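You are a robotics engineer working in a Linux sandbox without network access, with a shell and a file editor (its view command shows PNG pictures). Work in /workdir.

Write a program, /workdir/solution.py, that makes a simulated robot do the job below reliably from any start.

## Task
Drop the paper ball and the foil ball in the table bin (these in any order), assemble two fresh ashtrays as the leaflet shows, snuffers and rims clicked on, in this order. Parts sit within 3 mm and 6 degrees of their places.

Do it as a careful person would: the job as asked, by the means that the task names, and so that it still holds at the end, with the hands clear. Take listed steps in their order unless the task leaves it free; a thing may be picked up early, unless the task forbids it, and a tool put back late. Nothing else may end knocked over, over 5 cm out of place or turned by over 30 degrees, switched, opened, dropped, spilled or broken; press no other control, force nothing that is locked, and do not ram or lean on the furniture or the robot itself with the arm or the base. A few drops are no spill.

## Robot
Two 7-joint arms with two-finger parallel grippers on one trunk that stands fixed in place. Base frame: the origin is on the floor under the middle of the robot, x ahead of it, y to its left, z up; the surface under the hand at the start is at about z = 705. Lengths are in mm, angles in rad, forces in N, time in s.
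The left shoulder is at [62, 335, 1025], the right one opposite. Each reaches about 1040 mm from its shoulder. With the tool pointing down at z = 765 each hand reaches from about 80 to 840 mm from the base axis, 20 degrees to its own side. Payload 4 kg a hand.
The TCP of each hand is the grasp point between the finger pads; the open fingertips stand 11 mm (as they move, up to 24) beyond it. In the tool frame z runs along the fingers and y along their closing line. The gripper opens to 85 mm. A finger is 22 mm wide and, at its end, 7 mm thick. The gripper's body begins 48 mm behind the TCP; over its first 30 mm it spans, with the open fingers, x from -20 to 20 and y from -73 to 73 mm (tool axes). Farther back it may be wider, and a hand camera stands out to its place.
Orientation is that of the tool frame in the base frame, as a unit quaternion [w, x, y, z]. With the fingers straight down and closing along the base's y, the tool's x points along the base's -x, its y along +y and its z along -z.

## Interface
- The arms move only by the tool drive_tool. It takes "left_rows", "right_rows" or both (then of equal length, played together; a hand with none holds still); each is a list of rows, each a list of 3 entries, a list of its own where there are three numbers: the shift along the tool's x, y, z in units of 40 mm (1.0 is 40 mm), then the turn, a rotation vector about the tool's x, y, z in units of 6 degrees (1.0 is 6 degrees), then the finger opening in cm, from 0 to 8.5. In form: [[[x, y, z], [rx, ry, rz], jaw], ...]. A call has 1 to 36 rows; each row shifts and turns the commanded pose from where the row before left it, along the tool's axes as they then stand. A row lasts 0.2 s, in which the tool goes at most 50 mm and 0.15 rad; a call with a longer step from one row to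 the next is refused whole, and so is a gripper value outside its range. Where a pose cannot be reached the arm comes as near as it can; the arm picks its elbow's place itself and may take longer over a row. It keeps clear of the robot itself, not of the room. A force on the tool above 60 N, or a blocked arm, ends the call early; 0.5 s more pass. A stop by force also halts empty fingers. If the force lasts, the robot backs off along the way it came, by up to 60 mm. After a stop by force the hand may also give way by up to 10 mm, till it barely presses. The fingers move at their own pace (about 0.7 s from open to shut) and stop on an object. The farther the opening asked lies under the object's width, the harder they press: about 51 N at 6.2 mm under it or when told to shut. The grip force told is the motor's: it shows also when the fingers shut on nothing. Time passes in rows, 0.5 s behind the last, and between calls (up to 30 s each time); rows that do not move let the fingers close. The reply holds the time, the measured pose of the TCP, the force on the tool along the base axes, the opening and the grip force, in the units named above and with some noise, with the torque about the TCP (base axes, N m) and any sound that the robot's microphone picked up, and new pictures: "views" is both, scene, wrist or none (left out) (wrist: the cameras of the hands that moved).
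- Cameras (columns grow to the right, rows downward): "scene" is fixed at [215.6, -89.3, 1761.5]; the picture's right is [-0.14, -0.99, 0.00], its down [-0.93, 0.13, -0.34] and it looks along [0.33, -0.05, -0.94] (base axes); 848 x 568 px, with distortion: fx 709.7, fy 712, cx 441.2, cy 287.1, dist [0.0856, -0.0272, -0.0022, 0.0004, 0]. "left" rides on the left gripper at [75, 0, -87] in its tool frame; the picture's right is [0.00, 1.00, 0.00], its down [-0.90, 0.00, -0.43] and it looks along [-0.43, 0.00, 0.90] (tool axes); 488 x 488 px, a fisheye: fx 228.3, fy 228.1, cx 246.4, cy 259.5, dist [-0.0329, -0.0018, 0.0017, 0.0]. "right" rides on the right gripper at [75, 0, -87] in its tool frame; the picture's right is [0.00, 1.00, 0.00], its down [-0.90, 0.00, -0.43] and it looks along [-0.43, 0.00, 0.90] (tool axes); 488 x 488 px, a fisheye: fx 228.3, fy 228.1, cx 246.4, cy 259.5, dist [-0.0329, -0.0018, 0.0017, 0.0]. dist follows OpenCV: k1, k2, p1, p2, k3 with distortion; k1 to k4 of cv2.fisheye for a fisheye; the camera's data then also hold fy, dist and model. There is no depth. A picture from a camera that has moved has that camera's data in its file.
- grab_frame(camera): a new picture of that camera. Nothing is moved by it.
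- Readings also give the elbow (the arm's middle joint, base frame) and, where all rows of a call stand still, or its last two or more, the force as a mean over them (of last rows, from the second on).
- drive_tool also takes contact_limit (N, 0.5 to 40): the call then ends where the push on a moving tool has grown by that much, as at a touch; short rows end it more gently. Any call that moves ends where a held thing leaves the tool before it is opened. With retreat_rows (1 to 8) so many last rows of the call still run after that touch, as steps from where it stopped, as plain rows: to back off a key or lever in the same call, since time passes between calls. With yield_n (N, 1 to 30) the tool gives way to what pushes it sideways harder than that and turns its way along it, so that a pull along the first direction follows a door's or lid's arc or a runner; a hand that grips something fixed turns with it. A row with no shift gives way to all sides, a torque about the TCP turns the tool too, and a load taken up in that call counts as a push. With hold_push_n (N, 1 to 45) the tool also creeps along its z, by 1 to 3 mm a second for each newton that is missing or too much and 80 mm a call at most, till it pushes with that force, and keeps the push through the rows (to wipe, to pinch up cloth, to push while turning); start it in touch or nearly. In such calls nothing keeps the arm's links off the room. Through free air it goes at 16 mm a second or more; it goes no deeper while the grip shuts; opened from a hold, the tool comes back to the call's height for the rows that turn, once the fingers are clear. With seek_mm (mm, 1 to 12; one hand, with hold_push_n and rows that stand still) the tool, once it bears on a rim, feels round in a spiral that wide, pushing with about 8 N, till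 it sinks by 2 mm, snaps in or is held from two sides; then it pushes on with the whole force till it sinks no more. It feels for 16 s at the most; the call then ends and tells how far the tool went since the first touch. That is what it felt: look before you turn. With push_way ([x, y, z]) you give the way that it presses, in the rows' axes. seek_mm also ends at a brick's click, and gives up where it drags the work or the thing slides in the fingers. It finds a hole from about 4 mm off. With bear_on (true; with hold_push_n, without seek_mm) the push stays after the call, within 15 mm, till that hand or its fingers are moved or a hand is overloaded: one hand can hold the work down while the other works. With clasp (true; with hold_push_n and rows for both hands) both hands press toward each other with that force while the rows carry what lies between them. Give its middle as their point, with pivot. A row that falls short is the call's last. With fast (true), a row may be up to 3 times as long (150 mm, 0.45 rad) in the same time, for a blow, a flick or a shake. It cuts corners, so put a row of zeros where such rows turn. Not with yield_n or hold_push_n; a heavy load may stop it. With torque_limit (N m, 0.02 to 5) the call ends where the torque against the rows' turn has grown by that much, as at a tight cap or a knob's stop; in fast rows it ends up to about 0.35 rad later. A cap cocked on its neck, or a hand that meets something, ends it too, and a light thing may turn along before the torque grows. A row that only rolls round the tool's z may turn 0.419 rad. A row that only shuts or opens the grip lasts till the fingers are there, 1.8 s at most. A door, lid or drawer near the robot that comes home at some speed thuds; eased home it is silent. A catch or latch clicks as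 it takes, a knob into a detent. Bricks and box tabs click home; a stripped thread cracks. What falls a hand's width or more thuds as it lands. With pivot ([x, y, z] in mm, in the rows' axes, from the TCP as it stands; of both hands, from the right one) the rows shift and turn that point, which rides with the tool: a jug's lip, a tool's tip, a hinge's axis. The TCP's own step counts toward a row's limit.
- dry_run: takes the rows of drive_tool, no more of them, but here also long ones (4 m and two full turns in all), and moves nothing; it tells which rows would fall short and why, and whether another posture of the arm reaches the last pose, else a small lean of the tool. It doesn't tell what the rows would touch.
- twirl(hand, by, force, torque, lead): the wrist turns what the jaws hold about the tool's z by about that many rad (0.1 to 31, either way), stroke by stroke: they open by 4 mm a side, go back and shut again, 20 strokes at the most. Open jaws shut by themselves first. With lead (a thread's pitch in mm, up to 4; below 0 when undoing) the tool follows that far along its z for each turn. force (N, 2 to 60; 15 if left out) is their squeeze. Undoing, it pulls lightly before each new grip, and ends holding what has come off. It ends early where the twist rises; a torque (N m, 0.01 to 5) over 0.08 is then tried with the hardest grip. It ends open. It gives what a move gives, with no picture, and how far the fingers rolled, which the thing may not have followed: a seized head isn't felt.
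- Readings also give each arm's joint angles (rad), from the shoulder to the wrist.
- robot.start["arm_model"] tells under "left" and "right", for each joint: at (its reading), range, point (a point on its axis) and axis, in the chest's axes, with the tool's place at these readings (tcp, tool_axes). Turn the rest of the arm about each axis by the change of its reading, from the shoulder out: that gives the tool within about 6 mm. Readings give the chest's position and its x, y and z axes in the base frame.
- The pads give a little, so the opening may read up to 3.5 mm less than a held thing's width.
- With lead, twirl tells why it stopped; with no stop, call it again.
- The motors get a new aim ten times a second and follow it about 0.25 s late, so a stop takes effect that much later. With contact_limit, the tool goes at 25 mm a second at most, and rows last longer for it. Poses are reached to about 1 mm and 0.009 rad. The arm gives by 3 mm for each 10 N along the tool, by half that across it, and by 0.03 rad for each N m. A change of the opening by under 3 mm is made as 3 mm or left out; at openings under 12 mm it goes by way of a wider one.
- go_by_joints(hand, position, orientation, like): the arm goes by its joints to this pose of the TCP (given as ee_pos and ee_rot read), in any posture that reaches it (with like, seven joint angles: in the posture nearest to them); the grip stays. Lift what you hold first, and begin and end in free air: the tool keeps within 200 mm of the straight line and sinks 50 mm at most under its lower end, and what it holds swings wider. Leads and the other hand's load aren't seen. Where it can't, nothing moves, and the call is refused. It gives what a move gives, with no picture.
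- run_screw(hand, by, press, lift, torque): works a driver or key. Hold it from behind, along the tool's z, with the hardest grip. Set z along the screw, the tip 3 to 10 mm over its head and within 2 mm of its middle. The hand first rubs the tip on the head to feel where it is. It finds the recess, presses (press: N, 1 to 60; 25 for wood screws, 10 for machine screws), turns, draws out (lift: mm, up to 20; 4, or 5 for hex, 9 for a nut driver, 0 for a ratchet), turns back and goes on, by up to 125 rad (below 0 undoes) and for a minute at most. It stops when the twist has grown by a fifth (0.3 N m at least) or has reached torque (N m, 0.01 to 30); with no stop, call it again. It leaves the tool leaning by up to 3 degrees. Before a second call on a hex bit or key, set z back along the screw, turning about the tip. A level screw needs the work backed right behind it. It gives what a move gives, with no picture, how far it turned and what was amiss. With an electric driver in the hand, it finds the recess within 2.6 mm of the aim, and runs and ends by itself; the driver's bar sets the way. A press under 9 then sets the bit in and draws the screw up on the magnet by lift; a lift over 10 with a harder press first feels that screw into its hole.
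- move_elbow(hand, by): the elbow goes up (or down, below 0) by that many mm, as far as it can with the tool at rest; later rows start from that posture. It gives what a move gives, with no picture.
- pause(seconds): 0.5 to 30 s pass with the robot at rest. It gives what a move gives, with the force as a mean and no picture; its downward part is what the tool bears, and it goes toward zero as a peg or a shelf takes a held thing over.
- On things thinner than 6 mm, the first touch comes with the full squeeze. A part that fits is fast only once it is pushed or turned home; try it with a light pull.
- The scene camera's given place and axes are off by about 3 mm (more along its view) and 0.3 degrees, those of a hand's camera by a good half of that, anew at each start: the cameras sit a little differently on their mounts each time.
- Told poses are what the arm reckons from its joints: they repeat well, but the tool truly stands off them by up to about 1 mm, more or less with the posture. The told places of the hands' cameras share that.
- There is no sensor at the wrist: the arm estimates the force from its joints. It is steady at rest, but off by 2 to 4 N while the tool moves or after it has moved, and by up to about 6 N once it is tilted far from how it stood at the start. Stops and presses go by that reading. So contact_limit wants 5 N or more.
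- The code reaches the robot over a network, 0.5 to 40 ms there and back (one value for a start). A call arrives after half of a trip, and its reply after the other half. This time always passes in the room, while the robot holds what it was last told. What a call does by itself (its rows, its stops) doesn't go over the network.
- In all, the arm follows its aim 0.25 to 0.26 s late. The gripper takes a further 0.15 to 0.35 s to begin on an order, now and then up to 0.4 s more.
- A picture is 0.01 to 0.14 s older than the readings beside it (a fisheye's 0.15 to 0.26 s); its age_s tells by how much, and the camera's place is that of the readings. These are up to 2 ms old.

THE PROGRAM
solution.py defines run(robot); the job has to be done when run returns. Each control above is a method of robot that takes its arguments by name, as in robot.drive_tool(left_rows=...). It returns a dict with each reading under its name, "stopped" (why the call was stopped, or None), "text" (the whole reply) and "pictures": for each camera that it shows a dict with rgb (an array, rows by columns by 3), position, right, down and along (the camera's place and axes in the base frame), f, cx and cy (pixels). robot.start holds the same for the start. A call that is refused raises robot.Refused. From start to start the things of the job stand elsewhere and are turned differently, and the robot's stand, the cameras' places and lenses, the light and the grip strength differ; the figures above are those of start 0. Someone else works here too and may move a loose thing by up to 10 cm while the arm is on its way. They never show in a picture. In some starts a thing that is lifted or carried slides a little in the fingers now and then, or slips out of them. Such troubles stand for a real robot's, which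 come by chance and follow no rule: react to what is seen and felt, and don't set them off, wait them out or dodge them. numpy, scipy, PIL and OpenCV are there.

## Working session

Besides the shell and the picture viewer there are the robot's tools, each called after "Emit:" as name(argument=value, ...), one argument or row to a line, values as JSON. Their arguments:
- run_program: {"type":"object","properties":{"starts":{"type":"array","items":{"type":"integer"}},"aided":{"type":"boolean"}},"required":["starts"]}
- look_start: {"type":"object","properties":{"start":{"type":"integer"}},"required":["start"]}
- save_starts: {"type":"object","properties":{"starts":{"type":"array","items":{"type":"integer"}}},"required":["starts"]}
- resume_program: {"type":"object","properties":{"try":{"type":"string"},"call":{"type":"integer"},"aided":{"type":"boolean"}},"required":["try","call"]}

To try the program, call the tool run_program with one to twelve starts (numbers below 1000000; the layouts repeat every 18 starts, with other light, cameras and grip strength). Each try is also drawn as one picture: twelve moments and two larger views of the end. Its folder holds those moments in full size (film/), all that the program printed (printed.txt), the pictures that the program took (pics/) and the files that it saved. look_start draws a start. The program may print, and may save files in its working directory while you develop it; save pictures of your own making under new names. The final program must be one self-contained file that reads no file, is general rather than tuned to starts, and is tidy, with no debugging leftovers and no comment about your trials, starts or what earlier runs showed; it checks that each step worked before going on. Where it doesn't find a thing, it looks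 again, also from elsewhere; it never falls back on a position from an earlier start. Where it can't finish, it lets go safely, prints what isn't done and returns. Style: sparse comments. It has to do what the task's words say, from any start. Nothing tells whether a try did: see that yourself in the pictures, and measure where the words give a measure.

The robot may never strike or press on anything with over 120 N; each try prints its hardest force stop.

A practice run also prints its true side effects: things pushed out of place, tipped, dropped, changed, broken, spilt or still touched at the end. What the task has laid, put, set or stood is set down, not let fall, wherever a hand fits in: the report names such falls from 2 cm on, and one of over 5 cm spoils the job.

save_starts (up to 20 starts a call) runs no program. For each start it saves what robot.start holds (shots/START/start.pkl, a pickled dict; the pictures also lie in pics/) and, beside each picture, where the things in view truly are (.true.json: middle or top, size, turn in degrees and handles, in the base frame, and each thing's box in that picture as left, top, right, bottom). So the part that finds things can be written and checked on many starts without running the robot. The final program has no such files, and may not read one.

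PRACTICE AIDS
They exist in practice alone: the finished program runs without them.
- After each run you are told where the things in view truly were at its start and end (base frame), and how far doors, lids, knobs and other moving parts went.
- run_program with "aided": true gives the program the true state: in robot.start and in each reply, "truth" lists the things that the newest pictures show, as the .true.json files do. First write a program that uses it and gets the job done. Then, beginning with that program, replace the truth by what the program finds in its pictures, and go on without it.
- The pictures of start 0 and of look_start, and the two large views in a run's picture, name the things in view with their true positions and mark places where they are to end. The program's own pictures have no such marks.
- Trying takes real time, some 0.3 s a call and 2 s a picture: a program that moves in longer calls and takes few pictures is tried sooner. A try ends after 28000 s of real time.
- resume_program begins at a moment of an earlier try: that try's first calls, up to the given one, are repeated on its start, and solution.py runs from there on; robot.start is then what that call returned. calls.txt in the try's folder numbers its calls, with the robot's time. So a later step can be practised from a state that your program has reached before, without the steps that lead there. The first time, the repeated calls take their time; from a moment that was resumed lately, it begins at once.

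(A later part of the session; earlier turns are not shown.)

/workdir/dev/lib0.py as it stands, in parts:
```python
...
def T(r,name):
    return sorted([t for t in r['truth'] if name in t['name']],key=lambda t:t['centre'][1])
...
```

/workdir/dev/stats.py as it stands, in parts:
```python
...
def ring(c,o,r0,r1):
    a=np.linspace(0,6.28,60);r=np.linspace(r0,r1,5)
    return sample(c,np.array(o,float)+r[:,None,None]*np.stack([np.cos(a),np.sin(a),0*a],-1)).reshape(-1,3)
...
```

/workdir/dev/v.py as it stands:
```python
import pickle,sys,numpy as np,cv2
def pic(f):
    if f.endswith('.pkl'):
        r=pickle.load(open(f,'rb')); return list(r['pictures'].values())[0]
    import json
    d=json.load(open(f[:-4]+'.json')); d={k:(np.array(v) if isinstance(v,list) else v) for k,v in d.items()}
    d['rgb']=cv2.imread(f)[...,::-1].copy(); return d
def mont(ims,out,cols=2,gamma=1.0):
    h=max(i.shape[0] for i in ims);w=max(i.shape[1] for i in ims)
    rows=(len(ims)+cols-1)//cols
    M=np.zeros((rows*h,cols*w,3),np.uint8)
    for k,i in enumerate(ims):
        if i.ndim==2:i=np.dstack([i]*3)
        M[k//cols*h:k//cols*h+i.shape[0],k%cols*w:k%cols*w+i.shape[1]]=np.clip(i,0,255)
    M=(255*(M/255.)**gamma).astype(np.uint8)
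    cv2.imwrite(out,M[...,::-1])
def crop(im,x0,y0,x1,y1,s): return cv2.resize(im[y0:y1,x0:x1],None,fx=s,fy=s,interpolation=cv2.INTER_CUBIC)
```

View /workdir/view/a.png

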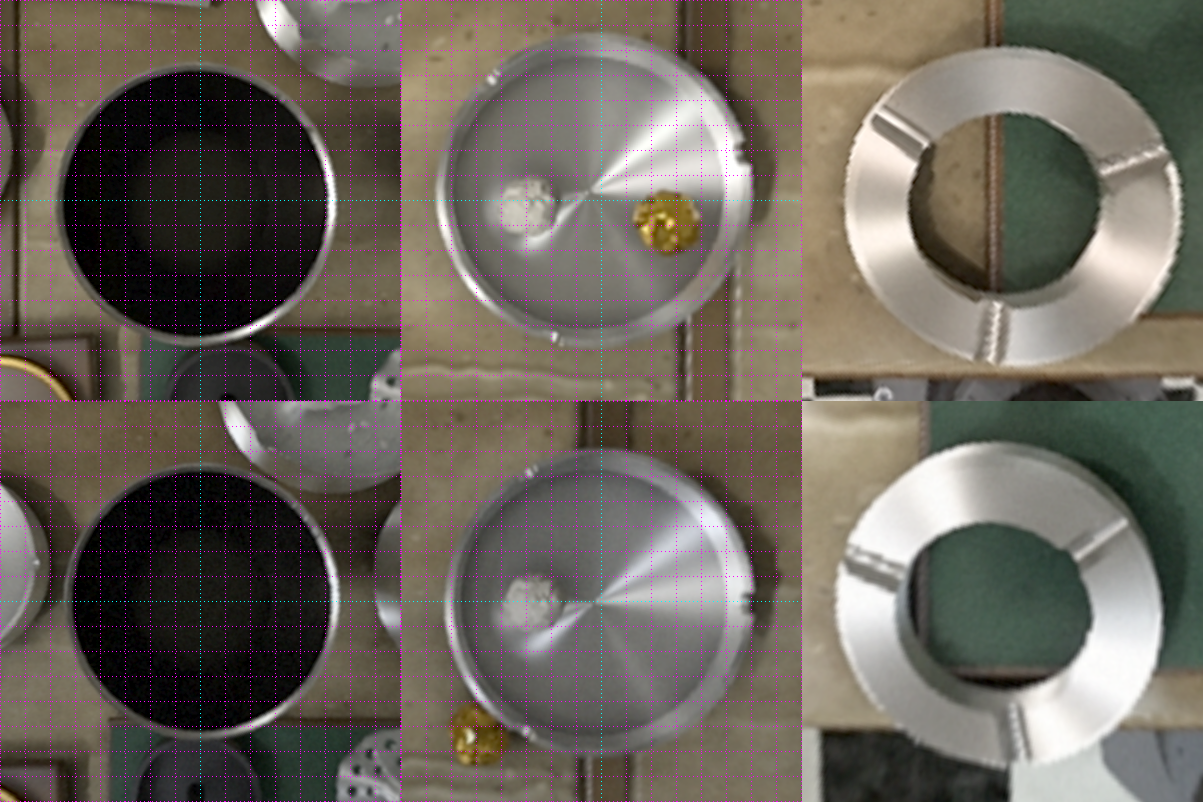

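```bash
cd /workdir/dev; cat > p1_shapes.py <<'E'
"""Bin the two balls, then build two ashtrays on the stand as the leaflet shows."""
from collections import namedtuple

import cv2
import numpy as np
from scipy.optimize import least_squares
from scipy.spatial.transform import Rotation

TABLE = 705.0
BOARD = TABLE + 8
SEAT = TABLE + 16
RING_PITCH = 110.0
UP = np.array([0.0, 0.0, 1.0])

# Round things. outer, bore: (radius, height) corners of the outline;
# solid: (inner radius, outer radius, top) of the tubes that a hand must miss.
Shape = namedtuple('Shape', 'colour foot outer bore solid')
BALL = [(12.8 * np.cos(a), 11.5 + 11.8 * np.sin(a)) for a in np.linspace(-1.35, 1.35, 9)]
SHAPES = {
    'dish': Shape('steel', BOARD, [(44, 1), (44, 34)], [], [(41, 44, 34), (0, 44, 4)]),
    'liner': Shape('black', BOARD, [(40, 1), (40, 16)], [], [(36, 40, 16), (0, 40, 3), (0, 6, 37)]),
    'grate': Shape('steel', BOARD, [(40, 1), (40, 3)], [], [(0, 40, 3), (0, 11, 14)]),
    'snuffer': Shape('brass', BOARD, [(9.8, 0), (9.8, 18)], [], [(0, 10, 18)]),
    'rim': Shape('steel', BOARD, [(47.4, 0), (47.4, 14)], [(27.5, 7), (27.5, 14)], [(27.5, 47.5, 15)]),
    'ring': Shape('brass', SEAT, [(49.5, 0), (49.5, 7)], [(44.6, 0), (44.6, 6)], [(44.5, 49.5, 7)]),
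    'post': Shape('black', SEAT + 34, [(6.2, 0), (6, 7)], [], [(0, 6, 7)]),
    'bin': Shape('black', TABLE, [(53, 100)], [], [(52, 56, 100)]),
    'tray': Shape('steel', TABLE, [(60, 2), (62.5, 24)], [], [(58, 62.5, 24), (0, 60, 4)]),
    'bowl': Shape('steel', TABLE, [(74, 2), (77.5, 38)], [], [(0, 77.5, 38)]),
    'foil ball': Shape('brass', TABLE + 2, BALL, [], [(0, 13, 23)]),
    'paper ball': Shape('steel', TABLE + 2, BALL, [], [(0, 13, 23)]),
}


def unit(v):
    return v / (np.linalg.norm(v, axis=-1, keepdims=True) + 1e-12)


def turn(rotvec):
    return Rotation.from_rotvec(rotvec).as_matrix()


def swing(a, b):
    """The least rotation that takes direction a to direction b."""
    n = np.cross(a, b)
    if np.linalg.norm(n) < 1e-9:
        n = np.cross(a, [0.6, 0.64, 0.48]) * 1e-9
    return turn(unit(n) * np.arctan2(np.linalg.norm(n), np.dot(a, b)))


def heading(angle):
    return np.stack([np.cos(angle), np.sin(angle), np.zeros_like(angle)], -1)


def bearing(v):
    return np.arctan2(v[1], v[0])


def wrap(angle, period=2 * np.pi):
    return (angle + period / 2) % period - period / 2


def apart(a, b):
    return np.linalg.norm(np.asarray(a)[..., :2] - np.asarray(b)[..., :2], axis=-1)


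def degrees_between(a, b):
    return np.degrees(np.arccos(np.clip(np.dot(a, b), -1, 1)))


def at_height(p, z):
    return np.array([p[0], p[1], z], float)


def ramp(x, low, high):
    return np.clip((x - low) / (high - low), 0, 1)


class Thing:
    """A round thing: the middle of its foot and the direction of its axis."""

    def __init__(self, kind, foot, axis=UP, score=0.0):
        self.kind, self.shape, self.score = kind, SHAPES[kind], score
        self.foot, self.axis = np.array(foot, float), unit(np.array(axis, float))
        self.radius = max(s[1] for s in self.shape.solid)
        self.height = max(s[2] for s in self.shape.solid)
        self.frame = swing(UP, self.axis)
        self.middle = self.foot + self.axis * self.height / 2
        self.tilt = degrees_between(self.axis, UP)

    def place(self, local):
        return self.foot + local @ self.frame.T

    def moved(self, rot, shift):
        return Thing(self.kind, rot @ self.foot + shift, rot @ self.axis, self.score)

    def distance(self, points):
        d = points - self.foot
        z = d @ self.axis
        r = np.sqrt(np.maximum((d * d).sum(-1) - z * z, 0))
        gaps = []
        for r0, r1, top in self.shape.solid:
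            side = np.maximum(r - r1, r0 - r) if r0 else r - r1
            gaps.append(corner_gap(side, np.maximum(z - top, -z)))
        return np.min(gaps, 0)

    def hull(self, n=24):
        around = heading(np.arange(n) * 2 * np.pi / n)
        return np.concatenate([around * r + UP * z for r, z in self.shape.outer])


def corner_gap(a, b):
    return np.hypot(np.maximum(a, 0), np.maximum(b, 0)) + np.minimum(np.maximum(a, b), 0)


def tip_reach(opening):
    return float(np.interp(opening, [0, 20, 30, 45, 65, 85], [23.7, 23.8, 23.2, 21.5, 17.4, 11]))


def hand_blocks(opening):
    """The hand in its tool frame, as blocks between two rectangles (x0, x1, y0, y1, z); the pads first."""
    e, h = tip_reach(opening), opening / 2
    finger = [((-11, 11, h, h + 7.5, e), (-11, 11, h, h + 7.5, e - 38)),
              ((-9, 9, h + 7, h + 12, e - 7), (-11, 11, h + 7, h + 13, e - 38)),
              ((-14, 14, h, h + 14, e - 38), (-14, 14, h, h + 29, e - 45)),
              ((-14, 14, h + 18, h + 29, e - 45), (-14, 14, 55, 66 + h / 5, -63 - h / 3)),
              ((-19, 19, h, h + 12, e - 48), (-20, 20, 6, 20, -80))]
    blocks = [[(x0, x1, s * y0, s * y1, z) for x0, x1, y0, y1, z in b] for b in finger for s in (1, -1)]
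    return blocks + [((-20, 20, -25, 25, -48), (-20, 20, -42, 42, -80)),
                     ((-32, 32, -38, 38, -96), (-40, 40, -40, 40, -180)),
                     ((-57, -33, -17, 17, -80), (-57, -33, -17, 17, -120)),
                     ((62, 84, -16, 16, -80), (72, 97, -16, 16, -104)),
                     ((35, 78, -46, 46, -145), (35, 78, -46, 46, -178))]


def block_points(block, spacing=None):
    a, b = np.array(block, float)
    sizes = (a[1] - a[0], abs(a[3] - a[2]), np.abs(a - b).max())
    u, v, w = (g.ravel() for g in np.meshgrid(
        *[np.linspace(0, 1, 2 + int(s / spacing) if spacing else 2) for s in sizes]))
    r = a + w[:, None] * (b - a)
    return np.stack([r[:, 0] + u * (r[:, 1] - r[:, 0]), r[:, 2] + v * (r[:, 3] - r[:, 2]), r[:, 4]], 1)


E
cat > p2_vision.py <<'E'
# ---------------------------------------------------------------- pictures

def white_of(rgb):
    pixels = cv2.blur(rgb, (5, 5)).reshape(-1, 3).astype(np.float32)
    pixels = pixels[pixels.max(1) < 245]
    return np.median(pixels[pixels[:, 2] >= np.percentile(pixels[:, 2], 92)], 0)


def yellowness(c):
    warm = (c[..., 0] + c[..., 1]) / 2
    return (warm - c[..., 2]) / (warm + c[..., 2] + 0.06)


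def greenness(c):
    return (c[..., 1] - c[..., 0]) / (c[..., 1] + c[..., 0] + 0.06)


def likeness(c, colour):
    """0 to 1: how well white-balanced colours c match a material."""
    if colour == 'brass':
        return ramp(yellowness(c), 0.22, 0.33)
    if colour == 'felt':
        return ramp(greenness(c), 0.06, 0.12) * ramp(-yellowness(c), -0.2, -0.1)
    grey = 1 - ramp(np.hypot(yellowness(c), greenness(c)), 0.05, 0.11)
    if colour == 'steel':
        return grey * ramp(c[..., 2], 0.22, 0.34)
    return grey * (1 - ramp(c[..., 1], 0.28, 0.42))


def contrast(c, colour):
    """A value that falls across the outline of a thing of that material."""
    if colour == 'brass':
        return np.minimum(yellowness(c), 0.42) + 0.15 * (c[..., 0] - 1.4 * c[..., 2])
    if colour == 'steel':
        return c[..., 2]
    return -c[..., 1] - 2.5 * np.abs(c[..., 1] - c[..., 0])


class View:
    def __init__(self, picture, white, mount=np.zeros(6), tool=None):
        self.picture, self.tool = picture, tool
        self.image = picture['rgb'].astype(np.float32) / white
        self.remount(mount)
        rows, columns = self.image.shape[:2]
        clear = np.ones((rows, columns), np.uint8)
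        if tool:
            v, u = np.mgrid[:rows, :columns]
            clear[np.hypot(u - picture['cx'], v - picture['cy']) > min(rows, columns) / 2 - 5] = 0
            position, rot, opening = tool
            for block in hand_blocks(opening)[:11]:
                corners = self.project(position + block_points(block, 15) @ rot.T)
                cv2.fillConvexPoly(clear, cv2.convexHull(corners.round().astype(np.int32)), 0)
        self.clear = cv2.erode(clear, np.ones((7, 7), np.uint8))

    def remount(self, mount):
        told = np.array([self.picture[k] for k in ('right', 'down', 'along')], float)
        self.position = np.array(self.picture['position'], float) + mount[:3] @ told
        self.axes = turn(mount[3:]) @ told

    def project(self, points):
        pic = self.picture
        k = list(pic.get('dist', [])) + [0] * 5
        x, y, z = np.moveaxis((points - self.position) @ self.axes.T, -1, 0)
        if pic.get('model') == 'fisheye':
            r = np.hypot(x, y) + 1e-9
            t = np.arctan2(r, z)
            s = t * (1 + t * t * (k[0] + t * t * (k[1] + t * t * (k[2] + t * t * k[3])))) / r
            u, v = x * s, y * s
        else:
            x, y = (np.clip(a / np.maximum(z, 1), -1.2, 1.2) for a in (x, y))
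            r2 = x * x + y * y
            s = 1 + r2 * (k[0] + r2 * (k[1] + r2 * k[4]))
            u = x * s + 2 * k[2] * x * y + k[3] * (r2 + 2 * x * x)
            v = y * s + 2 * k[3] * x * y + k[2] * (r2 + 2 * y * y)
        return np.stack([pic['cx'] + pic['f'] * u, pic['cy'] + pic.get('fy', pic['f']) * v], -1)

    def pixels(self, uv):
        """Colours at a 2-D array of picture points, and whether the view there is free."""
        uv = np.ascontiguousarray(uv, np.float32)
        return (np.maximum(cv2.remap(self.image, uv, None, cv2.INTER_CUBIC), 0),
                cv2.remap(self.clear, uv, None, cv2.INTER_NEAREST) > 0)

    def sample(self, points):
        return self.pixels(self.project(points))

    def plan(self, centre, half, step):
        """The level plane through centre as a map: its points, colours and free mask."""
        g = np.arange(-int(half / step), int(half / step) + 1) * step
        points = centre + np.stack(np.broadcast_arrays(g[:, None], g[None, :], 0.0), -1)
        return (points,) + self.sample(points)

    def polar(self, thing, radii, height, n=72):
        around = heading(np.arange(n) * 2 * np.pi / n)
        return self.sample(thing.place(np.array(radii, float)[:, None, None] * around + UP * height))

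    def share(self, thing, radii, height, colour):
        colours, free = self.polar(thing, radii, height)
        return likeness(colours, colour)[free].mean() if free.any() else 0.0


def outline(view, thing):
    """Points of the thing (own frame) on its outline in the view, with their outward picture normals."""
    n = 96 if thing.radius > 20 else 40
    corners = thing.hull(n)
    uv = view.project(thing.place(corners))
    order = cv2.convexHull(uv.astype(np.float32), returnPoints=False)[:, 0]
    order = np.append(order, order[0])
    run = np.append(0, np.cumsum(np.linalg.norm(np.diff(uv[order], axis=0), axis=1)))
    marks = np.linspace(0, run[-1], n, endpoint=False)
    loops = [(np.stack([np.interp(marks, run, c) for c in corners[order].T], 1), 1)]
    if thing.shape.bore:
        eye = (view.position - thing.foot) @ thing.frame
        around = heading(np.arange(64) * 2 * np.pi / 64)
        r, z = np.array(thing.shape.bore, float).T
        k = np.argmin((r - (around @ eye)[:, None]) / np.maximum(eye[2] - z, 1), 1)
        loops.append((around * r[k, None] + UP * z[k, None], -1))
    normals = []
    for points, sense in loops:
        uv = view.project(thing.place(points))
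        normal = unit(np.roll(uv, -1, 0) - np.roll(uv, 1, 0))[:, ::-1] * [1, -1]
        normals.append(normal * sense * np.sign((normal * (uv - uv.mean(0))).sum()))
    return np.concatenate([p for p, _ in loops]), np.concatenate(normals)


def find_edges(view, thing, window):
    """Edges near the outline: own-frame points, normals, picture points, and how many were in free view."""
    local, normal = outline(view, thing)
    uv = view.project(thing.place(local))
    offsets = np.arange(-window - 2, window + 2.1, 0.5)
    line = uv[:, None] + offsets[None, :, None] * normal[:, None]
    tangent = normal[:, None, ::-1] * [1, -1]
    strips = [view.pixels(line + k * tangent) for k in (-1.2, 0, 1.2)]
    value = contrast(np.mean([s[0] for s in strips], 0), thing.shape.colour)
    value = cv2.GaussianBlur(value, (7, 1), 1.2)
    fall = np.where(strips[1][1][:, 2:-2], value[:, :-4] - value[:, 4:], 0)
    offsets = offsets[2:-2]
    peak = (fall[:, 1:-1] >= fall[:, :-2]) & (fall[:, 1:-1] > fall[:, 2:]) & (fall[:, 1:-1] > 0.03)
    merit = np.sqrt(np.abs(fall[:, 1:-1])) * peak * np.exp(-0.5 * (offsets[1:-1] / window) ** 2)
    i, k = np.arange(len(uv)), merit.argmax(1) + 1
    a, b, c = fall[i, k - 1], fall[i, k], fall[i, k + 1]
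    shift = offsets[k] + 0.25 * (c - a) / np.maximum(2 * b - a - c, 1e-6)
    free = view.pixels(uv[None])[1][0]
    good = free & peak.any(1)
    return local[good], normal[good], (uv + shift[:, None] * normal)[good], max(free.sum(), 0.6 * len(uv))


def fit(views, start, slack=(10, 10, 5), lean=0.15, windows=(6, 4, 2.5, 2), guess=None):
    """Fit the thing's outline to the views. slack (mm) and lean (rad) tie it to start."""
    spread = np.array([*slack, *np.broadcast_to(lean, 2)], float)

    def posed(q):
        rot = turn(start.frame[:, :2] @ q[3:])
        return rot, start.middle + q[:3] - rot @ start.middle

    q = np.zeros(5)
    if guess:
        q = np.append(guess.middle - start.middle, np.cross(start.axis, guess.axis) @ start.frame[:, :2])
    score = 0.0
    for window in windows:
        rot, shift = posed(q)
        thing = start.moved(rot, shift)
        edges = [find_edges(v, thing, window) for v in views]
        if sum(len(e[0]) for e in edges) < 10:
            return Thing(start.kind, start.foot, start.axis)
        points = [(thing.place(e[0]) - shift) @ rot for e in edges]

        def misses(q):
            rot, shift = posed(q)
            return np.concatenate([((v.project(p @ rot.T + shift) - e[2]) * e[1]).sum(1)
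                                   for v, p, e in zip(views, points, edges)])

        miss = misses(q)
        slope = np.stack([(misses(q + d) - miss) / d.sum() for d in np.diag([0.05] * 3 + [1e-3] * 2)], 1)
        step = np.zeros(5)
        for _ in range(5):
            weight = 1 / (1 + ((miss + slope @ step) / (0.25 * window)) ** 2)
            step = -np.linalg.solve(slope.T @ (slope * weight[:, None]) + np.diag(spread ** -2),
                                    slope.T @ (weight * miss) + q / spread ** 2)
        q = q + step
        score = (np.abs(miss + slope @ step) < 0.9).sum() / sum(e[3] for e in edges)
    thing = start.moved(*posed(q))
    thing.score = score
    return thing


def calibrate(views, rings):
    """The hand camera's offset on its mount, from views of the stand's rings from several sides."""
    spread = np.array([2, 2, 3, 0.003, 0.003, 0.003])

    def apply(q):
        for view in views:
            view.remount(q[:6] * spread)
        return [Thing('ring', at_height(xy, SEAT)) for xy in q[6:].reshape(-1, 2)]

    def misses(q, edges):
        now = apply(q)
        return np.concatenate([((v.project(now[i].place(e[0])) - e[2]) * e[1]).sum(1)
                               for v, i, e in edges] + [q[:6] * 0.4] * 25)

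    q = np.concatenate([np.zeros(6)] + [r.foot[:2] for r in rings])
    edges = [(v, i, find_edges(v, fit([v], r, (5, 5, 3), 0.01, (8, 5, 3, 2)), 2))
             for v in views for i, r in enumerate(rings)]
    q = least_squares(misses, q, args=(edges,), loss='soft_l1', f_scale=0.5).x
    score = np.mean(np.abs(misses(q, edges)) < 0.9)
    return q[:6] * spread, apply(q), score


def peaks(score, floor, spacing, most):
    top = cv2.dilate(score, np.ones((spacing, spacing), np.uint8))
    i, j = np.nonzero((score >= top) & (score > floor))
    return [(i[k], j[k]) for k in np.argsort(-score[i, j])[:most]]


def disc_mean(values, inner, outer):
    g = np.arange(-int(outer), int(outer) + 1)
    r = np.hypot(g[:, None], g[None, :])
    kernel = ((r >= inner) & (r <= outer)).astype(np.float32)
    return cv2.filter2D(values.astype(np.float32), -1, kernel / kernel.sum(), borderType=cv2.BORDER_CONSTANT)


def roundness(value, free, radius):
    """How much of a circle of that radius (in map cells) runs along an outward fall of value."""
    value = cv2.GaussianBlur(value, (0, 0), 1.0)
    slopes = np.gradient(value)
    size = np.hypot(*slopes) + 0.008
    g = np.arange(-int(radius) - 3, int(radius) + 4, dtype=np.float32)
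    ways = np.meshgrid(g, g, indexing='ij')
    r = np.hypot(*ways) + 1e-6
    band = np.exp(-0.5 * ((r - radius) / 0.8) ** 2)
    return -sum(cv2.filter2D(s * free / size, -1, band * w / r / band.sum(), borderType=cv2.BORDER_CONSTANT)
                for s, w in zip(slopes, ways))


E
cat > data.py <<'E'
import pickle,glob,numpy as np,cv2,os,sys,time
from v import mont,crop,pic
np.set_printoptions(precision=2,suppress=True,linewidth=200)
HERE=os.path.dirname(os.path.abspath(__file__))
for f in sorted(glob.glob(HERE+'/p[0-9]_*.py')): exec(compile(open(f).read(),f,'exec'))
S6=[19,20,21,22,25,28,29,32,33,34]
CAMR=np.array([[0,1,0],[-.9023,0,-.4311],[-.4311,0,.9023]])
def tool_of(p,w=85):
    ax=np.array([p['right'],p['down'],p['along']]);R=ax.T@CAMR
    return p['position']-R@[75,0,-87],R,w
_w={}
MOUNT=pickle.load(open(HERE+'/mounts.pkl','rb')) if os.path.exists(HERE+'/mounts.pkl') else {}
def load6(s,n,mount=True):
    d=f'{HERE}/../runs/006_start{s}/';r=pickle.load(open(d+n+'.pkl','rb'));(cam,p),=r['pictures'].items()
    if (s,cam) not in _w:_w[s,cam]=white_of(pic(d+f'pics/000_{cam}.png')['rgb'])
    return View(p,_w[s,cam],MOUNT.get((s,cam),np.zeros(6)) if mount else np.zeros(6),tool_of(p) if cam!='scene' else None),r['truth']
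NAMES={'dish':'steel dish','liner':'black liner','grate':'steel grate','snuffer':'brass snuffer','rim':'notched rim','bin':'table bin','tray':'shallow used ashtray','bowl':'ashtray','foil ball':'foil ball','paper ball':'paper ball','stand':'ashtray stand'}
def tr(truth,kind):
    if kind=='ring':
        return [dict(centre=np.array(t['centre'])+k*55*heading(np.radians(t['yaw']))+[0,0,8.5],tilt=0) for t in tr(truth,'stand') for k in(1,-1)]
    return sorted([t for t in truth if t['name']==NAMES[kind]],key=lambda t:t['centre'][1])
def draw(view,things,size=300,half=None,gamma=.7):
    t=things[0];uv=view.project(t.place(t.hull()));c=(uv.max(0)+uv.min(0))/2;h=half or (uv.max(0)-uv.min(0)).max()*.65+5
    k=size/2/h;M=np.array([[k,0,size/2-k*c[0]],[0,k,size/2-k*c[1]]])
    im=cv2.warpAffine((np.clip(view.image*.7,0,1)**gamma*255).astype(np.uint8),M,(size,size),flags=cv2.INTER_CUBIC)
    for t,col in zip(things,[(255,0,255),(0,255,255),(255,255,0),(255,0,0)]*5):
        l,n=outline(view,t);uv=view.project(t.place(l));fr=view.pixels(uv[None])[1][0]
        for p in uv[fr]@M[:,:2].T+M[:,2]: cv2.circle(im,(int(round(p[0])),int(round(p[1]))),1,col,-1)
    return im
E
cat > t_cal.py <<'E'
from data import *
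M={};ims=[]
for s in S6:
  for side in('left','right'):
    vs=[load6(s,f'calib{k}_{side}',False) for k in range(3)];truth=vs[0][1];vs=[v[0] for v in vs]
    r0=[Thing('ring',at_height(t['centre'],SEAT)) for t in tr(truth,'ring')]
    t=time.time();m,rings,sc=calibrate(vs,r0);M[s,side]=m
    print(s,side[0],m[:3],np.degrees(m[3:]),'%.2f'%sc,(rings[0].foot+rings[1].foot)[:2]/2-tr(truth,'stand')[0]['centre'][:2],'%.2f'%apart(rings[0].foot,rings[1].foot),np.array([fit([v],r,lean=.005).foot[2]-SEAT for v in vs for r in rings]),'%.2fs'%(time.time()-t))
    if s in(19,21):ims+=[draw(vs[0],rings,400),draw(vs[2],rings[::-1],400)]
pickle.dump(M,open('mounts.pkl','wb'))
mont(ims,'../view/a.png',4)
E
python3 t_cal.py
```

```text
19 l [-0.53 -1.59  0.77] [ 0.06 -0.11 -0.05] 0.63 [-0.63  0.45] 110.07 [-0.35  0.01  4.15  3.73  0.55  0.7 ] 0.15s
19 r [ 2.08 -0.99  4.79] [0.03 0.13 0.07] 0.65 [-0.34  0.07] 110.79 [ 1.18  0.62  2.42  2.78 -0.17 -0.03] 0.14s
20 l [-1.05 -1.71  1.78] [ 0.13 -0.04 -0.02] 0.60 [-0.25 -0.64] 110.48 [ 0.11 -0.09  3.83  3.82  0.13  0.65] 0.14s
20 r [ 0.66 -0.48  5.12] [ 0.26 -0.1  -0.04] 0.67 [-0.71 -2.38] 110.58 [ 0.31 -0.86  3.32  3.23  1.04  1.06] 0.16s
21 l [-0.05 -1.02  6.27] [ 0.12 -0.07 -0.03] 0.63 [-0.92 -0.42] 109.57 [ 0.38  0.48  3.39  4.07  0.53 -0.14] 0.15s
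21 r [ 1.98 -1.3   2.66] [0.16 0.04 0.03] 0.64 [-1.14 -0.51] 108.50 [0.02 0.42 3.96 3.7  0.38 0.31] 0.14s
22 l [-2.61 -1.35  4.72] [ 0.12 -0.03 -0.02] 0.59 [ 0.47 -0.42] 110.29 [ 0.85  0.41  4.5   3.83 -0.03 -0.21] 0.16s
22 r [ 0.56 -0.36  5.26] [0.09 0.02 0.01] 0.63 [ 1.05 -1.76] 110.02 [ 0.53 -1.19  3.86  2.62  1.66  0.92] 0.14s
25 l [-0.31 -2.49  2.62] [ 0.09 -0.09 -0.05] 0.64 [ 0.09 -0.  ] 110.53 [-0.33  0.43  3.68  4.04 -1.06  1.18] 0.14s
25 r [ 1.22 -0.9   1.42] [ 0.07 -0.02 -0.  ] 0.69 [ 0.48 -1.04] 110.55 [0.27 0.25 1.15 3.2  0.14 0.64] 0.13s
28 l [ 0.09 -0.7   3.94] [ 0.35 -0.03 -0.01] 0.58 [ 0.1  -0.54] 110.68 [-0.85  0.71  4.33  5.34  1.36 -0.41] 0.14s
28 r [ 2.66 -0.22  1.52] [0.14 0.1  0.05] 0.61 [ 0.47 -0.51] 110.31 [ 0.81  0.96  4.26  1.33  0.81 -0.29] 0.13s
29 l [ 0.84 -2.22 -2.09] [ 0.05 -0.14 -0.06] 0.65 [-0.46 -0.06] 110.53 [ 0.05  0.95  2.98  3.47 -0.59  0.51] 0.14s
29 r [ 0.5  -1.3   6.67] [0.13 0.01 0.01] 0.62 [-1.59 -1.01] 110.31 [ 0.2  -0.32  4.02  3.51  0.32  1.11] 0.15s
32 l [-1.15 -1.22  1.29] [ 0.1  -0.13 -0.06] 0.64 [ 0.83 -0.1 ] 110.24 [0.43 0.55 3.16 2.65 0.21 0.54] 0.14s
32 r [ 1.69 -0.34  1.72] [ 0.11 -0.03 -0.01] 0.62 [ 0.48 -0.23] 110.26 [ 0.67 -0.07  3.62  3.09  0.79  0.22] 0.13s
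33 l [ 0.71 -1.21  3.07] [ 0.06 -0.09 -0.04] 0.65 [-0.55  0.26] 110.33 [ 0.92  1.06  1.55  3.42 -1.4   0.38] 0.14s
33 r [ 0.19 -1.69  6.2 ] [0.08 0.05 0.02] 0.63 [ 0.17 -0.02] 109.47 [ 0.39 -1.34  5.36  3.44  1.01  0.81] 0.14s
34 l [ 0.13  1.01 -0.78] [ 0.06 -0.03 -0.01] 0.70 [-0.46 -0.18] 111.12 [-0.36 -0.86  4.14  3.37 -1.46  0.27] 0.14s
34 r [ 0.73 -0.8   1.72] [0.02 0.05 0.02] 0.64 [-0.15 -1.32] 110.57 [1.13 0.08 2.5  2.67 0.33 0.13] 0.16s
```

View /workdir/view/a.png

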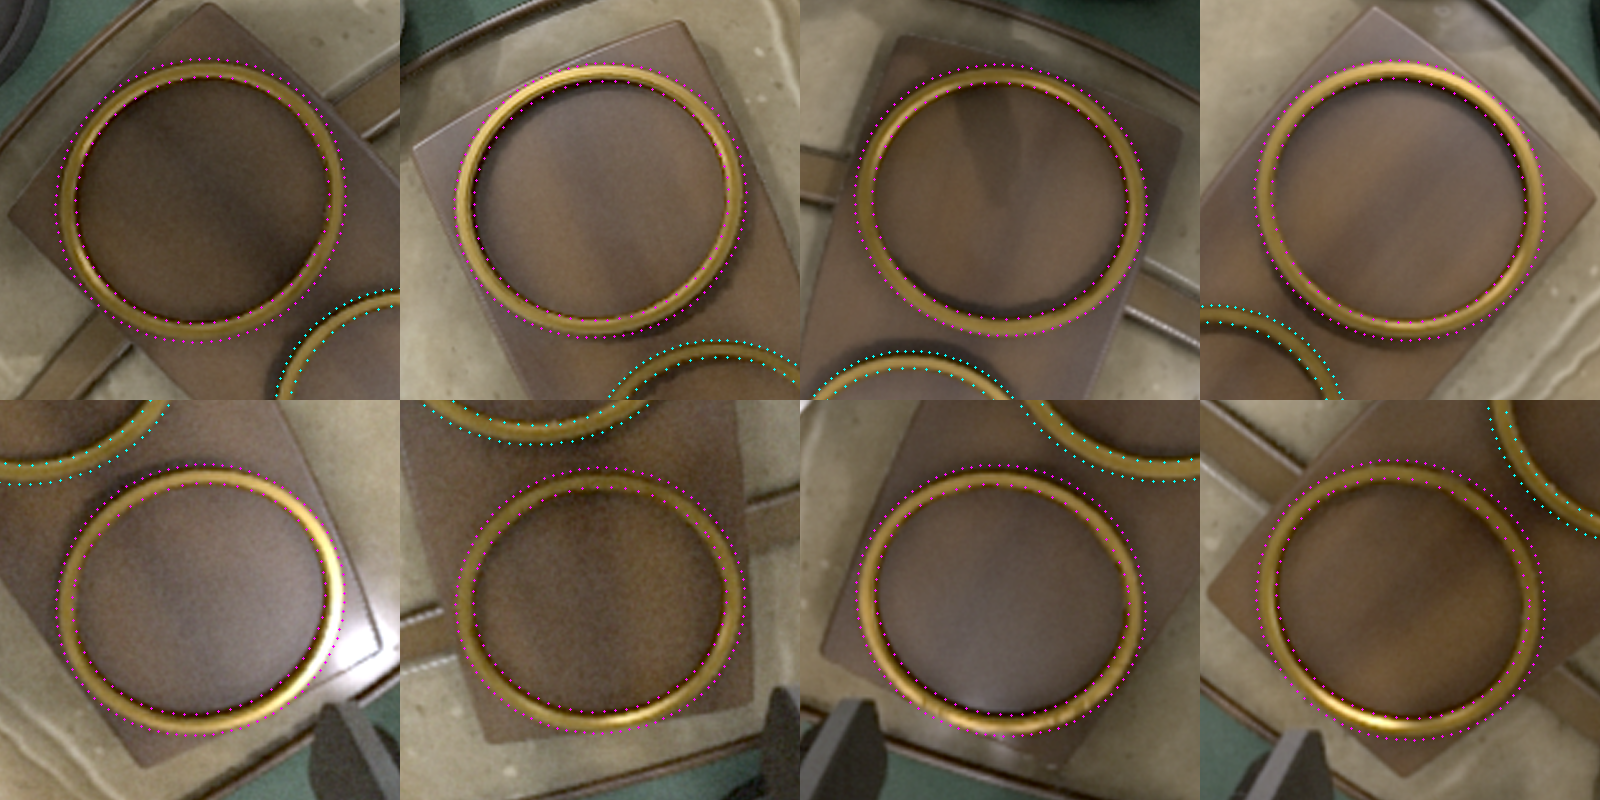

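```bash
cd /workdir/dev; python3 - <<'E'
s=open('p1_shapes.py').read()
s=s.replace("[(49.5, 0), (49.5, 7)], [(44.6, 0), (44.6, 6)]","[(49.5, 6.5)], [(44.6, 6.5)]")
open('p1_shapes.py','w').write(s)
s=open('p2_vision.py').read()
s=s.replace('''def contrast(c, colour):
    """A value that falls across the outline of a thing of that material."""
''','''def contrast(c, kind):
    """A value that falls outward across the outline of a thing of that kind."""
    colour = SHAPES[kind].colour
    if kind == 'ring':
        return (c[..., 0] + c[..., 1]) / 2 - 0.8 * c[..., 2]
''').replace("0), thing.shape.colour)","0), thing.kind)")
open('p2_vision.py','w').write(s)
E
cat > t_cal2.py <<'E'
from data import *
out=[]
for s in S6:
  for side in('left','right'):
    vs=[load6(s,f'calib{k}_{side}',False) for k in range(3)];truth=vs[0][1];views=[v[0] for v in vs]
    views+=[load6(s,f'{n}_{side}',False)[0] for n in ('dish_top','liner_top','dish_obl','liner_obl','survey')]
    rings=[Thing('ring',at_height(t['centre'],SEAT)) for t in tr(truth,'ring')]
    spread = np.array([2, 2, 3, 0.003, 0.003, 0.003])
    edges=[]
    for v in views:
        for i,r in enumerate(rings):
            f=fit([v], r, (5, 5, 3), 0.01, (8, 5, 3, 2))
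            if f.score>.5: edges.append((v,i,find_edges(v,f,2)))
    def misses(q):
        for v in views:v.remount(q[:6]*spread)
        o=[]
        for v,i,e in edges:
            l=e[0].copy();out_=np.hypot(l[:,0],l[:,1])>47
            l[:,:2]+=unit(l[:,:2])*np.where(out_,q[10],q[11])[:,None];l[:,2]+=np.where(out_,q[12],q[13])
            o.append(((v.project(at_height(q[6+2*i:8+2*i],SEAT)+l)-e[2])*e[1]).sum(1)+q[14])
        return np.concatenate(o+[q[:6]*2])
    q=np.concatenate([np.zeros(6)]+[r.foot[:2] for r in rings]+[np.zeros(5)])
    r=least_squares(misses,q,loss='soft_l1',f_scale=.3);q=r.x;out.append(q)
    print(s,side[0],len(edges),q[:3]*spread[:3],np.degrees(q[3:6]*.003),(q[6:8]+q[8:10])/2-tr(truth,'stand')[0]['centre'][:2],'%.2f'%apart(q[6:8],q[8:10]),q[10:],'%.2f'%np.median(abs(r.fun)))
print(np.mean(out,0),np.std(out,0))
E
python3 t_cal2.py
```

```text
19 l 16 [ 0.2  -0.1  -0.69] [-0.23  0.05 -0.14] [-0.81  0.92] 111.90 [-0.59  0.7  -1.79 -2.9   0.56] 0.27
19 r 11 [0.93 0.44 0.58] [ 0.07 -0.17 -0.13] [-0.63  0.4 ] 111.73 [-0.54  0.82  1.49  0.41  0.66] 0.23
20 l 11 [-0.16 -1.61  0.17] [0.13 0.12 0.25] [-0.64 -0.15] 112.00 [-0.38  0.58 -1.92 -3.21  0.46] 0.22
20 r 13 [0.48 0.41 2.67] [ 0.18 -0.17 -0.14] [-1.08 -1.95] 111.84 [-0.62  0.67 -0.3  -1.23  0.62] 0.29
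21 l 11 [0.64 1.27 0.35] [0.06 0.08 0.12] [-1.28 -0.25] 112.11 [-0.48  0.91  1.8   0.55  0.78] 0.20
21 r 11 [ 1.32 -0.98 -1.47] [ 0.32 -0.14 -0.06] [-1.27 -0.4 ] 112.08 [-0.57  1.07 -2.35 -3.68  0.85] 0.21
22 l 13 [-2.32 -0.11  2.39] [-0.04  0.    0.06] [0.37 0.04] 111.54 [-0.61  0.66 -0.75 -2.02  0.62] 0.27
22 r 13 [0.25 0.04 5.46] [-0.18 -0.11 -0.13] [ 0.67 -1.33] 111.61 [-0.7   1.02 -4.14 -5.04  0.77] 0.22
25 l 14 [-0.84 -1.23 -0.31] [ 0.05 -0.4   0.35] [-0.15  0.37] 111.73 [-0.72  0.73  0.59 -0.48  0.75] 0.34
25 r 12 [ 0.79 -0.22 -0.39] [-0.   -0.15  0.07] [ 0.21 -0.57] 112.04 [-0.56  1.08 -1.5  -2.49  0.79] 0.21
28 l 11 [0.48 1.37 0.22] [ 0.18  0.07 -0.03] [-0.01 -0.15] 111.53 [-0.69  0.71  1.8   0.7   0.75] 0.23
28 r 12 [ 0.98 -8.8  17.94] [ 0.16 -0.35 -0.23] [ 0.27 -0.18] 111.80 [ -0.6    1.07 -22.07 -22.84   0.84] 0.39
29 l 11 [ 0.94 -3.22 -0.77] [ 0.03 -0.19  0.05] [-0.69  0.3 ] 111.91 [-0.54  0.79 -5.02 -6.13  0.67] 0.22
29 r 12 [-0.13  2.66  0.17] [-0.2  -0.22  0.01] [-1.75 -0.41] 111.45 [-0.78  0.85  4.2   3.47  0.88] 0.31
32 l 11 [-0.42 -0.58  0.04] [-0.01 -0.09  0.22] [0.55 0.33] 112.10 [-0.54  0.89 -2.58 -3.75  0.76] 0.28
32 r 13 [ 0.35  0.49 -0.32] [ 0.01 -0.4  -0.19] [0.26 0.24] 111.95 [-0.52  1.05 -2.01 -2.9   0.81] 0.24
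33 l 13 [ 0.31 -0.19  0.29] [ 0.06 -0.17 -0.2 ] [-0.75  0.42] 111.94 [-0.49  0.87 -0.25 -1.69  0.67] 0.23
33 r 11 [-0.23  0.28  0.4 ] [ 0.12  0.04 -0.33] [0.15 0.38] 112.43 [-0.25  0.88  1.11 -0.43  0.52] 0.18
34 l 12 [1.17 0.33 1.47] [-0.17  0.12  0.27] [-0.6   0.26] 112.11 [-0.28  0.7  -5.41 -6.78  0.46] 0.20
34 r 13 [ 0.36 -0.36 -0.29] [ 0.01 -0.02 -0.08] [-0.6  -0.81] 112.16 [-0.47  1.05 -1.97 -2.77  0.75] 0.22
[  0.13  -0.25   0.47   0.15  -0.61  -0.07 509.23 -45.7  500.4   23.84  -0.55   0.85  -2.05  -3.16   0.7 ] [ 0.4   1.12  1.36  0.81  0.92  1.04 63.55 78.25 62.55 88.14  0.13  0.16  5.16  5.1   0.12]
```

```bash
cd /workdir/dev; python3 - <<'E'
s=open('p1_shapes.py').read()
s=s.replace("[(49.5, 6.5)], [(44.6, 6.5)]","[(49.5, 7)], [(44.9, 6)]").replace("RING_PITCH = 110.0","RING_PITCH = 112.0")
s=s.replace('''def corner_gap(a, b):''','''class Stand:
    """The stand; angle points along it, from the left ring to the right one."""
    kind = 'stand'

    def __init__(self, centre, angle, score=0.0):
        self.middle, self.angle, self.score = at_height(centre, SEAT), angle, score
        self.rings = [Thing('ring', self.middle + k * RING_PITCH / 2 * heading(angle)) for k in (-1, 1)]

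    def distance(self, points):
        d = (points - self.middle) @ turn(UP * self.angle)
        plate = corner_gap(corner_gap(np.abs(d[..., 0]) - 113, np.abs(d[..., 1]) - 57), d[..., 2])
        return np.min([plate] + [ring.distance(points) for ring in self.rings], 0)


def corner_gap(a, b):''')
open('p1_shapes.py','w').write(s)
s=open('p2_vision.py').read()
s=s.replace("def calibrate(views, rings):","def calibrate(views, stand):")
s=s.replace("return [Thing('ring', at_height(xy, SEAT)) for xy in q[6:].reshape(-1, 2)]","return Stand(q[6:8], q[8])")
s=s.replace("now = apply(q)\n","now = apply(q).rings\n")
s=s.replace("q = np.concatenate([np.zeros(6)] + [r.foot[:2] for r in rings])","q = np.concatenate([np.zeros(6), stand.middle[:2], [stand.angle]])").replace("for i, r in enumerate(rings)]","for i, r in enumerate(stand.rings)]")
s=s.replace("""    score = np.mean(np.abs(misses(q, edges)) < 0.9)
    return q[:6] * spread, apply(q), score""","""    return q[:6] * spread, Stand(q[6:8], q[8], np.mean(np.abs(misses(q, edges)) < 0.9))""")
s+='''def hole_pattern(view, grate):
    """How plainly the grate's two circles of holes show, and the bearing of its line of four holes."""
    waves = []
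    for radius, count in ((19, 8), (30.7, 14)):
        colours, free = view.polar(grate, [radius - 1.5, radius, radius + 1.5], 2.5, 168)
        value, free = np.log(colours[..., 2].mean(0) + 0.1), free.all(0)
        if free.mean() < 0.3:
            return 0.0, 0.0
        phase = np.exp(1j * count * np.arange(168) * 2 * np.pi / 168)
        waves.append(-((value - value[free].mean()) * phase)[free].mean())
    angles = np.radians(np.arange(0, 180, 0.25))
    match = [(w * np.exp(-1j * n * angles)).real for w, n in zip(waves, (8, 14))]
    best = np.argmax(match[0] / (abs(waves[0]) + 1e-6) + match[1] / (abs(waves[1]) + 1e-6))
    return min(m[best] for m in match), bearing(grate.frame @ heading(angles[best]))


def notch_bearing(views, rim):
    """How plainly the rim's three notches show, and the bearing of one of them."""
    angles = np.radians(np.arange(0, 360, 0.5))
    radii = np.arange(31.0, 44.1, 2.0)
    total = np.zeros((2, 3, 240))
    for view in views:
        colours, free = view.polar(rim, radii, 14.5, 720)
        value = np.log(np.tile(colours.mean(-1), 3) + 0.1)
        fine = np.abs(cv2.GaussianBlur(value, (7, 1), 1.5) - cv2.GaussianBlur(value, (31, 1), 6))
        busy = cv2.blur(np.sqrt(fine.mean(0, keepdims=True)), (32, 1))[0, 720:1440]
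        free = free.all(0)
        if free.any():
            total += np.reshape([(busy - np.median(busy[free])) * free, free], (2, 3, 240))
    score = total[0].sum(0) / np.maximum(total[1].sum(0), 1.5)
    weight = np.maximum(score - 0.5 * score.max(), 0) * (np.abs(wrap(np.arange(240) - score.argmax(), 240)) < 30)
    angle = np.angle((weight * np.exp(3j * angles[:240])).sum()) / 3
    return score.max(), bearing(rim.frame @ heading(angle))


def looks_right(view, thing):
    """0 to 1: how well the surface inside the outline fits the kind."""
    kind, top = thing.kind, thing.shape.outer[-1]
    if kind == 'ring':
        colours, free = view.polar(thing, [47.2], 7)
        return ramp(yellowness(colours), 0.15, 0.25)[free].mean() if free.any() else 0.0
    if kind == 'grate':
        return view.share(thing, [25, 37], 3, 'steel') * ramp(hole_pattern(view, thing)[0], 0.02, 0.07)
    if kind == 'rim':
        return view.share(thing, [32, 37, 42], 14, 'steel') * ramp(notch_bearing([view], thing)[0], 0.01, 0.03)
    return view.share(thing, np.linspace(0.15, 0.85, 8) * top[0], top[1], thing.shape.colour) ** 2


def find_round(view, kind, centre, half, foot=None, most=3):
    shape = SHAPES[kind]
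    foot = shape.foot if foot is None else foot
    (radius, top), step = shape.outer[-1], 2.0
    points, colours, free = view.plan(at_height(centre, foot + top), half + radius, step)
    score = roundness(contrast(colours, kind), free, radius / step)
    inner = shape.bore[0][0] / step if shape.bore else 0
    filled = disc_mean(likeness(colours, shape.colour) * free, inner, radius / step)
    score = score * ramp(filled, 0.05, 0.25) if kind == 'ring' else score * ramp(filled, 0.3, 0.7)
    found = []
    for i, j in peaks(score, 0.25, 21, most + 3):
        start = Thing(kind, at_height(points[i, j], foot))
        level = kind in ('ring', 'bin', 'tray', 'bowl')
        thing = fit([view], start, (10, 10, 1 if level else 3), 0.005 if level else 0.08)
        thing.score *= looks_right(view, thing)
        if thing.score > 0.45 and all(apart(thing.foot, t.foot) > radius for t in found):
            found.append(thing)
    return sorted(found, key=lambda t: -t.score)[:most]


'''
open('p2_vision.py','w').write(s)
s=open('data.py').read().replace('k*55*','k*56*');open('data.py','w').write(s)
E
cat > t_cal.py <<'E'
from data import *
M={}
for s in S6:
  for side in('left','right'):
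    vs=[load6(s,f'calib{k}_{side}',False) for k in range(3)];truth=vs[0][1];vs=[v[0] for v in vs]
    st=tr(truth,'stand')[0]
    m,stand=calibrate(vs,Stand(st['centre'],np.radians(st['yaw'])));M[s,side]=m
    print(s,side[0],m[:3],np.degrees(m[3:]),'%.2f'%stand.score,stand.middle[:2]-st['centre'][:2],np.array([fit([v],r,lean=.005).foot[2]-SEAT for v in vs for r in stand.rings]))
pickle.dump(M,open('mounts.pkl','wb'))
E
python3 t_cal.py | head -8
cat > t_det.py <<'E'
from data import *
import collections
names=sys.argv[2].split(',')
ims=[]
for kind in sys.argv[1].split(','):
    tp=[];fp=[];miss=[];t0=time.time();n=0
    for s in S6:
        for nm in names:
            v,truth=load6(s,nm.replace('KIND',kind));n+=1
            c,h=(v.position,(v.position[2]-705)*.9) if nm!='scene' else (np.array([550,0,0]),600)
            f=find_round(v,kind,c,h)
            T=tr(truth,kind)
            for t in f:
                d=[np.linalg.norm(t.middle[:2]-q['centre'][:2]) for q in T]
                if d and min(d)<15: tp.append((t.score,min(d)))
                elif kind not in('bowl',) and (T or kind!='tray'): fp.append((s,nm,round(t.score,2)));ims.append(draw(v,[t],160))
            for q in T:
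                if apart(q['centre'],c)<h*.65 and not any(apart(t.middle,q['centre'])<15 for t in f) and v.polar(Thing(kind,q['centre']),[45],0)[1].mean()>.9:
                    miss.append((s,nm));t=Thing(kind,q['centre']);ims.append(draw(v,[Thing(kind,t.foot-UP*t.height/2)],160))
    tp=np.array(tp).reshape(-1,2)
    print(kind,len(tp),'score',np.percentile(tp[:,0],[0,10,50]) if len(tp) else'','err',np.percentile(tp[:,1],[50,90,100]) if len(tp) else'','FP',fp,'MISS',miss,'%.2fs'%((time.time()-t0)/n))
if ims: mont(ims[:40],'../view/a.png',10)
E
python3 t_det.py dish,liner,grate,rim,ring,bin,tray,bowl survey_left,survey_mid,survey_right,scene
```

```text
19 l [-0.1   0.49 -3.43] [-0.08 -0.06 -0.03] 0.97 [-0.91  0.93] [ 0.43 -1.4   2.1   0.13  0.67 -0.49]
19 r [1.7  0.52 1.26] [-0.03  0.03  0.02] 0.96 [-0.68  0.49] [ 1.69  0.19  1.06 -1.49  0.06 -1.38]
20 l [-0.89 -0.02 -2.1 ] [ 0.02 -0.03 -0.02] 0.97 [-0.71 -0.22] [ 0.43 -1.14  1.66  0.06  0.6  -0.5 ]
20 r [-0.94  1.06  1.58] [ 0.16 -0.58 -0.12] 0.93 [-1.08 -2.02] [-0.1  -0.54  0.4   0.54  1.25 -0.37]
21 l [0.25 0.88 1.88] [ 0.01 -0.01 -0.  ] 0.97 [-1.27 -0.28] [-0.85  1.07 -0.55  1.28 -0.3   0.59]
21 r [ 1.67  0.33 -3.72] [ 0.29 -0.06 -0.02] 0.98 [-1.29 -0.38] [ 0.34  1.3  -0.29  0.62 -0.77 -0.21]
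22 l [-2.49  0.58  0.48] [-0.01 -0.02 -0.02] 0.96 [0.29 0.05] [ 1.43 -0.2   2.    0.02  0.   -0.95]
22 r [0.07 1.5  0.92] [-0.01 -0.15 -0.06] 0.96 [ 0.62 -1.35] [ 0.09 -0.59  0.91 -0.08  0.97 -0.04]
dish 51 score [0.72 0.83 0.93] err [1.9  6.75 9.93] FP [(19, 'scene', np.float64(0.46)), (20, 'survey_mid', np.float64(0.52)), (20, 'survey_right', np.float64(0.47)), (21, 'survey_mid', np.float64(0.57)), (25, 'scene', np.float64(0.46)), (28, 'survey_mid', np.float64(0.6)), (28, 'scene', np.float64(0.46)), (29, 'survey_right', np.float64(0.5)), (32, 'survey_mid', np.float64(0.53)), (33, 'survey_mid', np.float64(0.51))] MISS [] 0.11s
liner 39 score [0.47 0.49 0.6 ] err [ 3.6   7.88 13.47] FP [(19, 'survey_right', np.float64(0.47))] MISS [(19, 'scene'), (20, 'scene'), (21, 'survey_mid'), (21, 'scene'), (21, 'scene'), (22, 'scene'), (22, 'scene'), (25, 'scene'), (28, 'scene'), (29, 'scene'), (29, 'scene'), (33, 'scene')] 0.07s
grate 43 score [0.67 0.76 1.  ] err [ 2.14  8.07 10.72] FP [] MISS [(33, 'scene'), (34, 'survey_left'), (34, 'scene')] 0.08s
rim 44 score [0.55 0.7  0.81] err [ 2.17  7.71 10.  ] FP [(19, 'survey_mid', np.float64(0.48)), (21, 'survey_mid', np.float64(0.59)), (22, 'survey_left', np.float64(0.47)), (22, 'survey_mid', np.float64(0.6)), (22, 'scene', np.float64(0.48)), (28, 'survey_mid', np.float64(0.67)), (28, 'survey_mid', np.float64(0.55)), (29, 'survey_mid', np.float64(0.49)), (32, 'survey_mid', np.float64(0.53)), (32, 'survey_mid', np.float64(0.47)), (32, 'survey_right', np.float64(0.47)), (33, 'survey_mid', np.float64(0.71)), (33, 'survey_mid', np.float64(0.47)), (34, 'survey_mid', np.float64(0.58)), (34, 'survey_right', np.float64(0.45))] MISS [] 0.10s
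ring 56 score [0.55 0.81 0.99] err [ 1.95  5.98 10.1 ] FP [] MISS [(20, 'scene'), (20, 'scene')] 0.07s
bin 0 score  err  FP [] MISS [(19, 'survey_mid'), (19, 'scene'), (20, 'survey_mid'), (20, 'scene'), (21, 'survey_mid'), (21, 'scene'), (22, 'survey_mid'), (22, 'scene'), (25, 'survey_mid'), (25, 'scene'), (28, 'survey_mid'), (28, 'scene'), (29, 'survey_mid'), (29, 'scene'), (32, 'survey_mid'), (32, 'scene'), (33, 'survey_mid'), (33, 'scene'), (34, 'survey_mid'), (34, 'scene')] 0.07s
tray 10 score [0.61 0.61 0.76] err [1.92 2.35 2.42] FP [(19, 'survey_mid', np.float64(0.6)), (19, 'survey_mid', np.float64(0.54)), (21, 'survey_mid', np.float64(0.56)), (21, 'survey_mid', np.float64(0.54)), (22, 'survey_mid', np.float64(0.72)), (25, 'survey_mid', np.float64(0.54)), (29, 'survey_mid', np.float64(0.57)), (33, 'survey_mid', np.float64(0.48)), (34, 'survey_mid', np.float64(0.53)), (34, 'survey_mid', np.float64(0.52))] MISS [] 0.09s
bowl 1 score [0.54 0.54 0.54] err [0.63 0.63 0.63] FP [] MISS [] 0.06s
```

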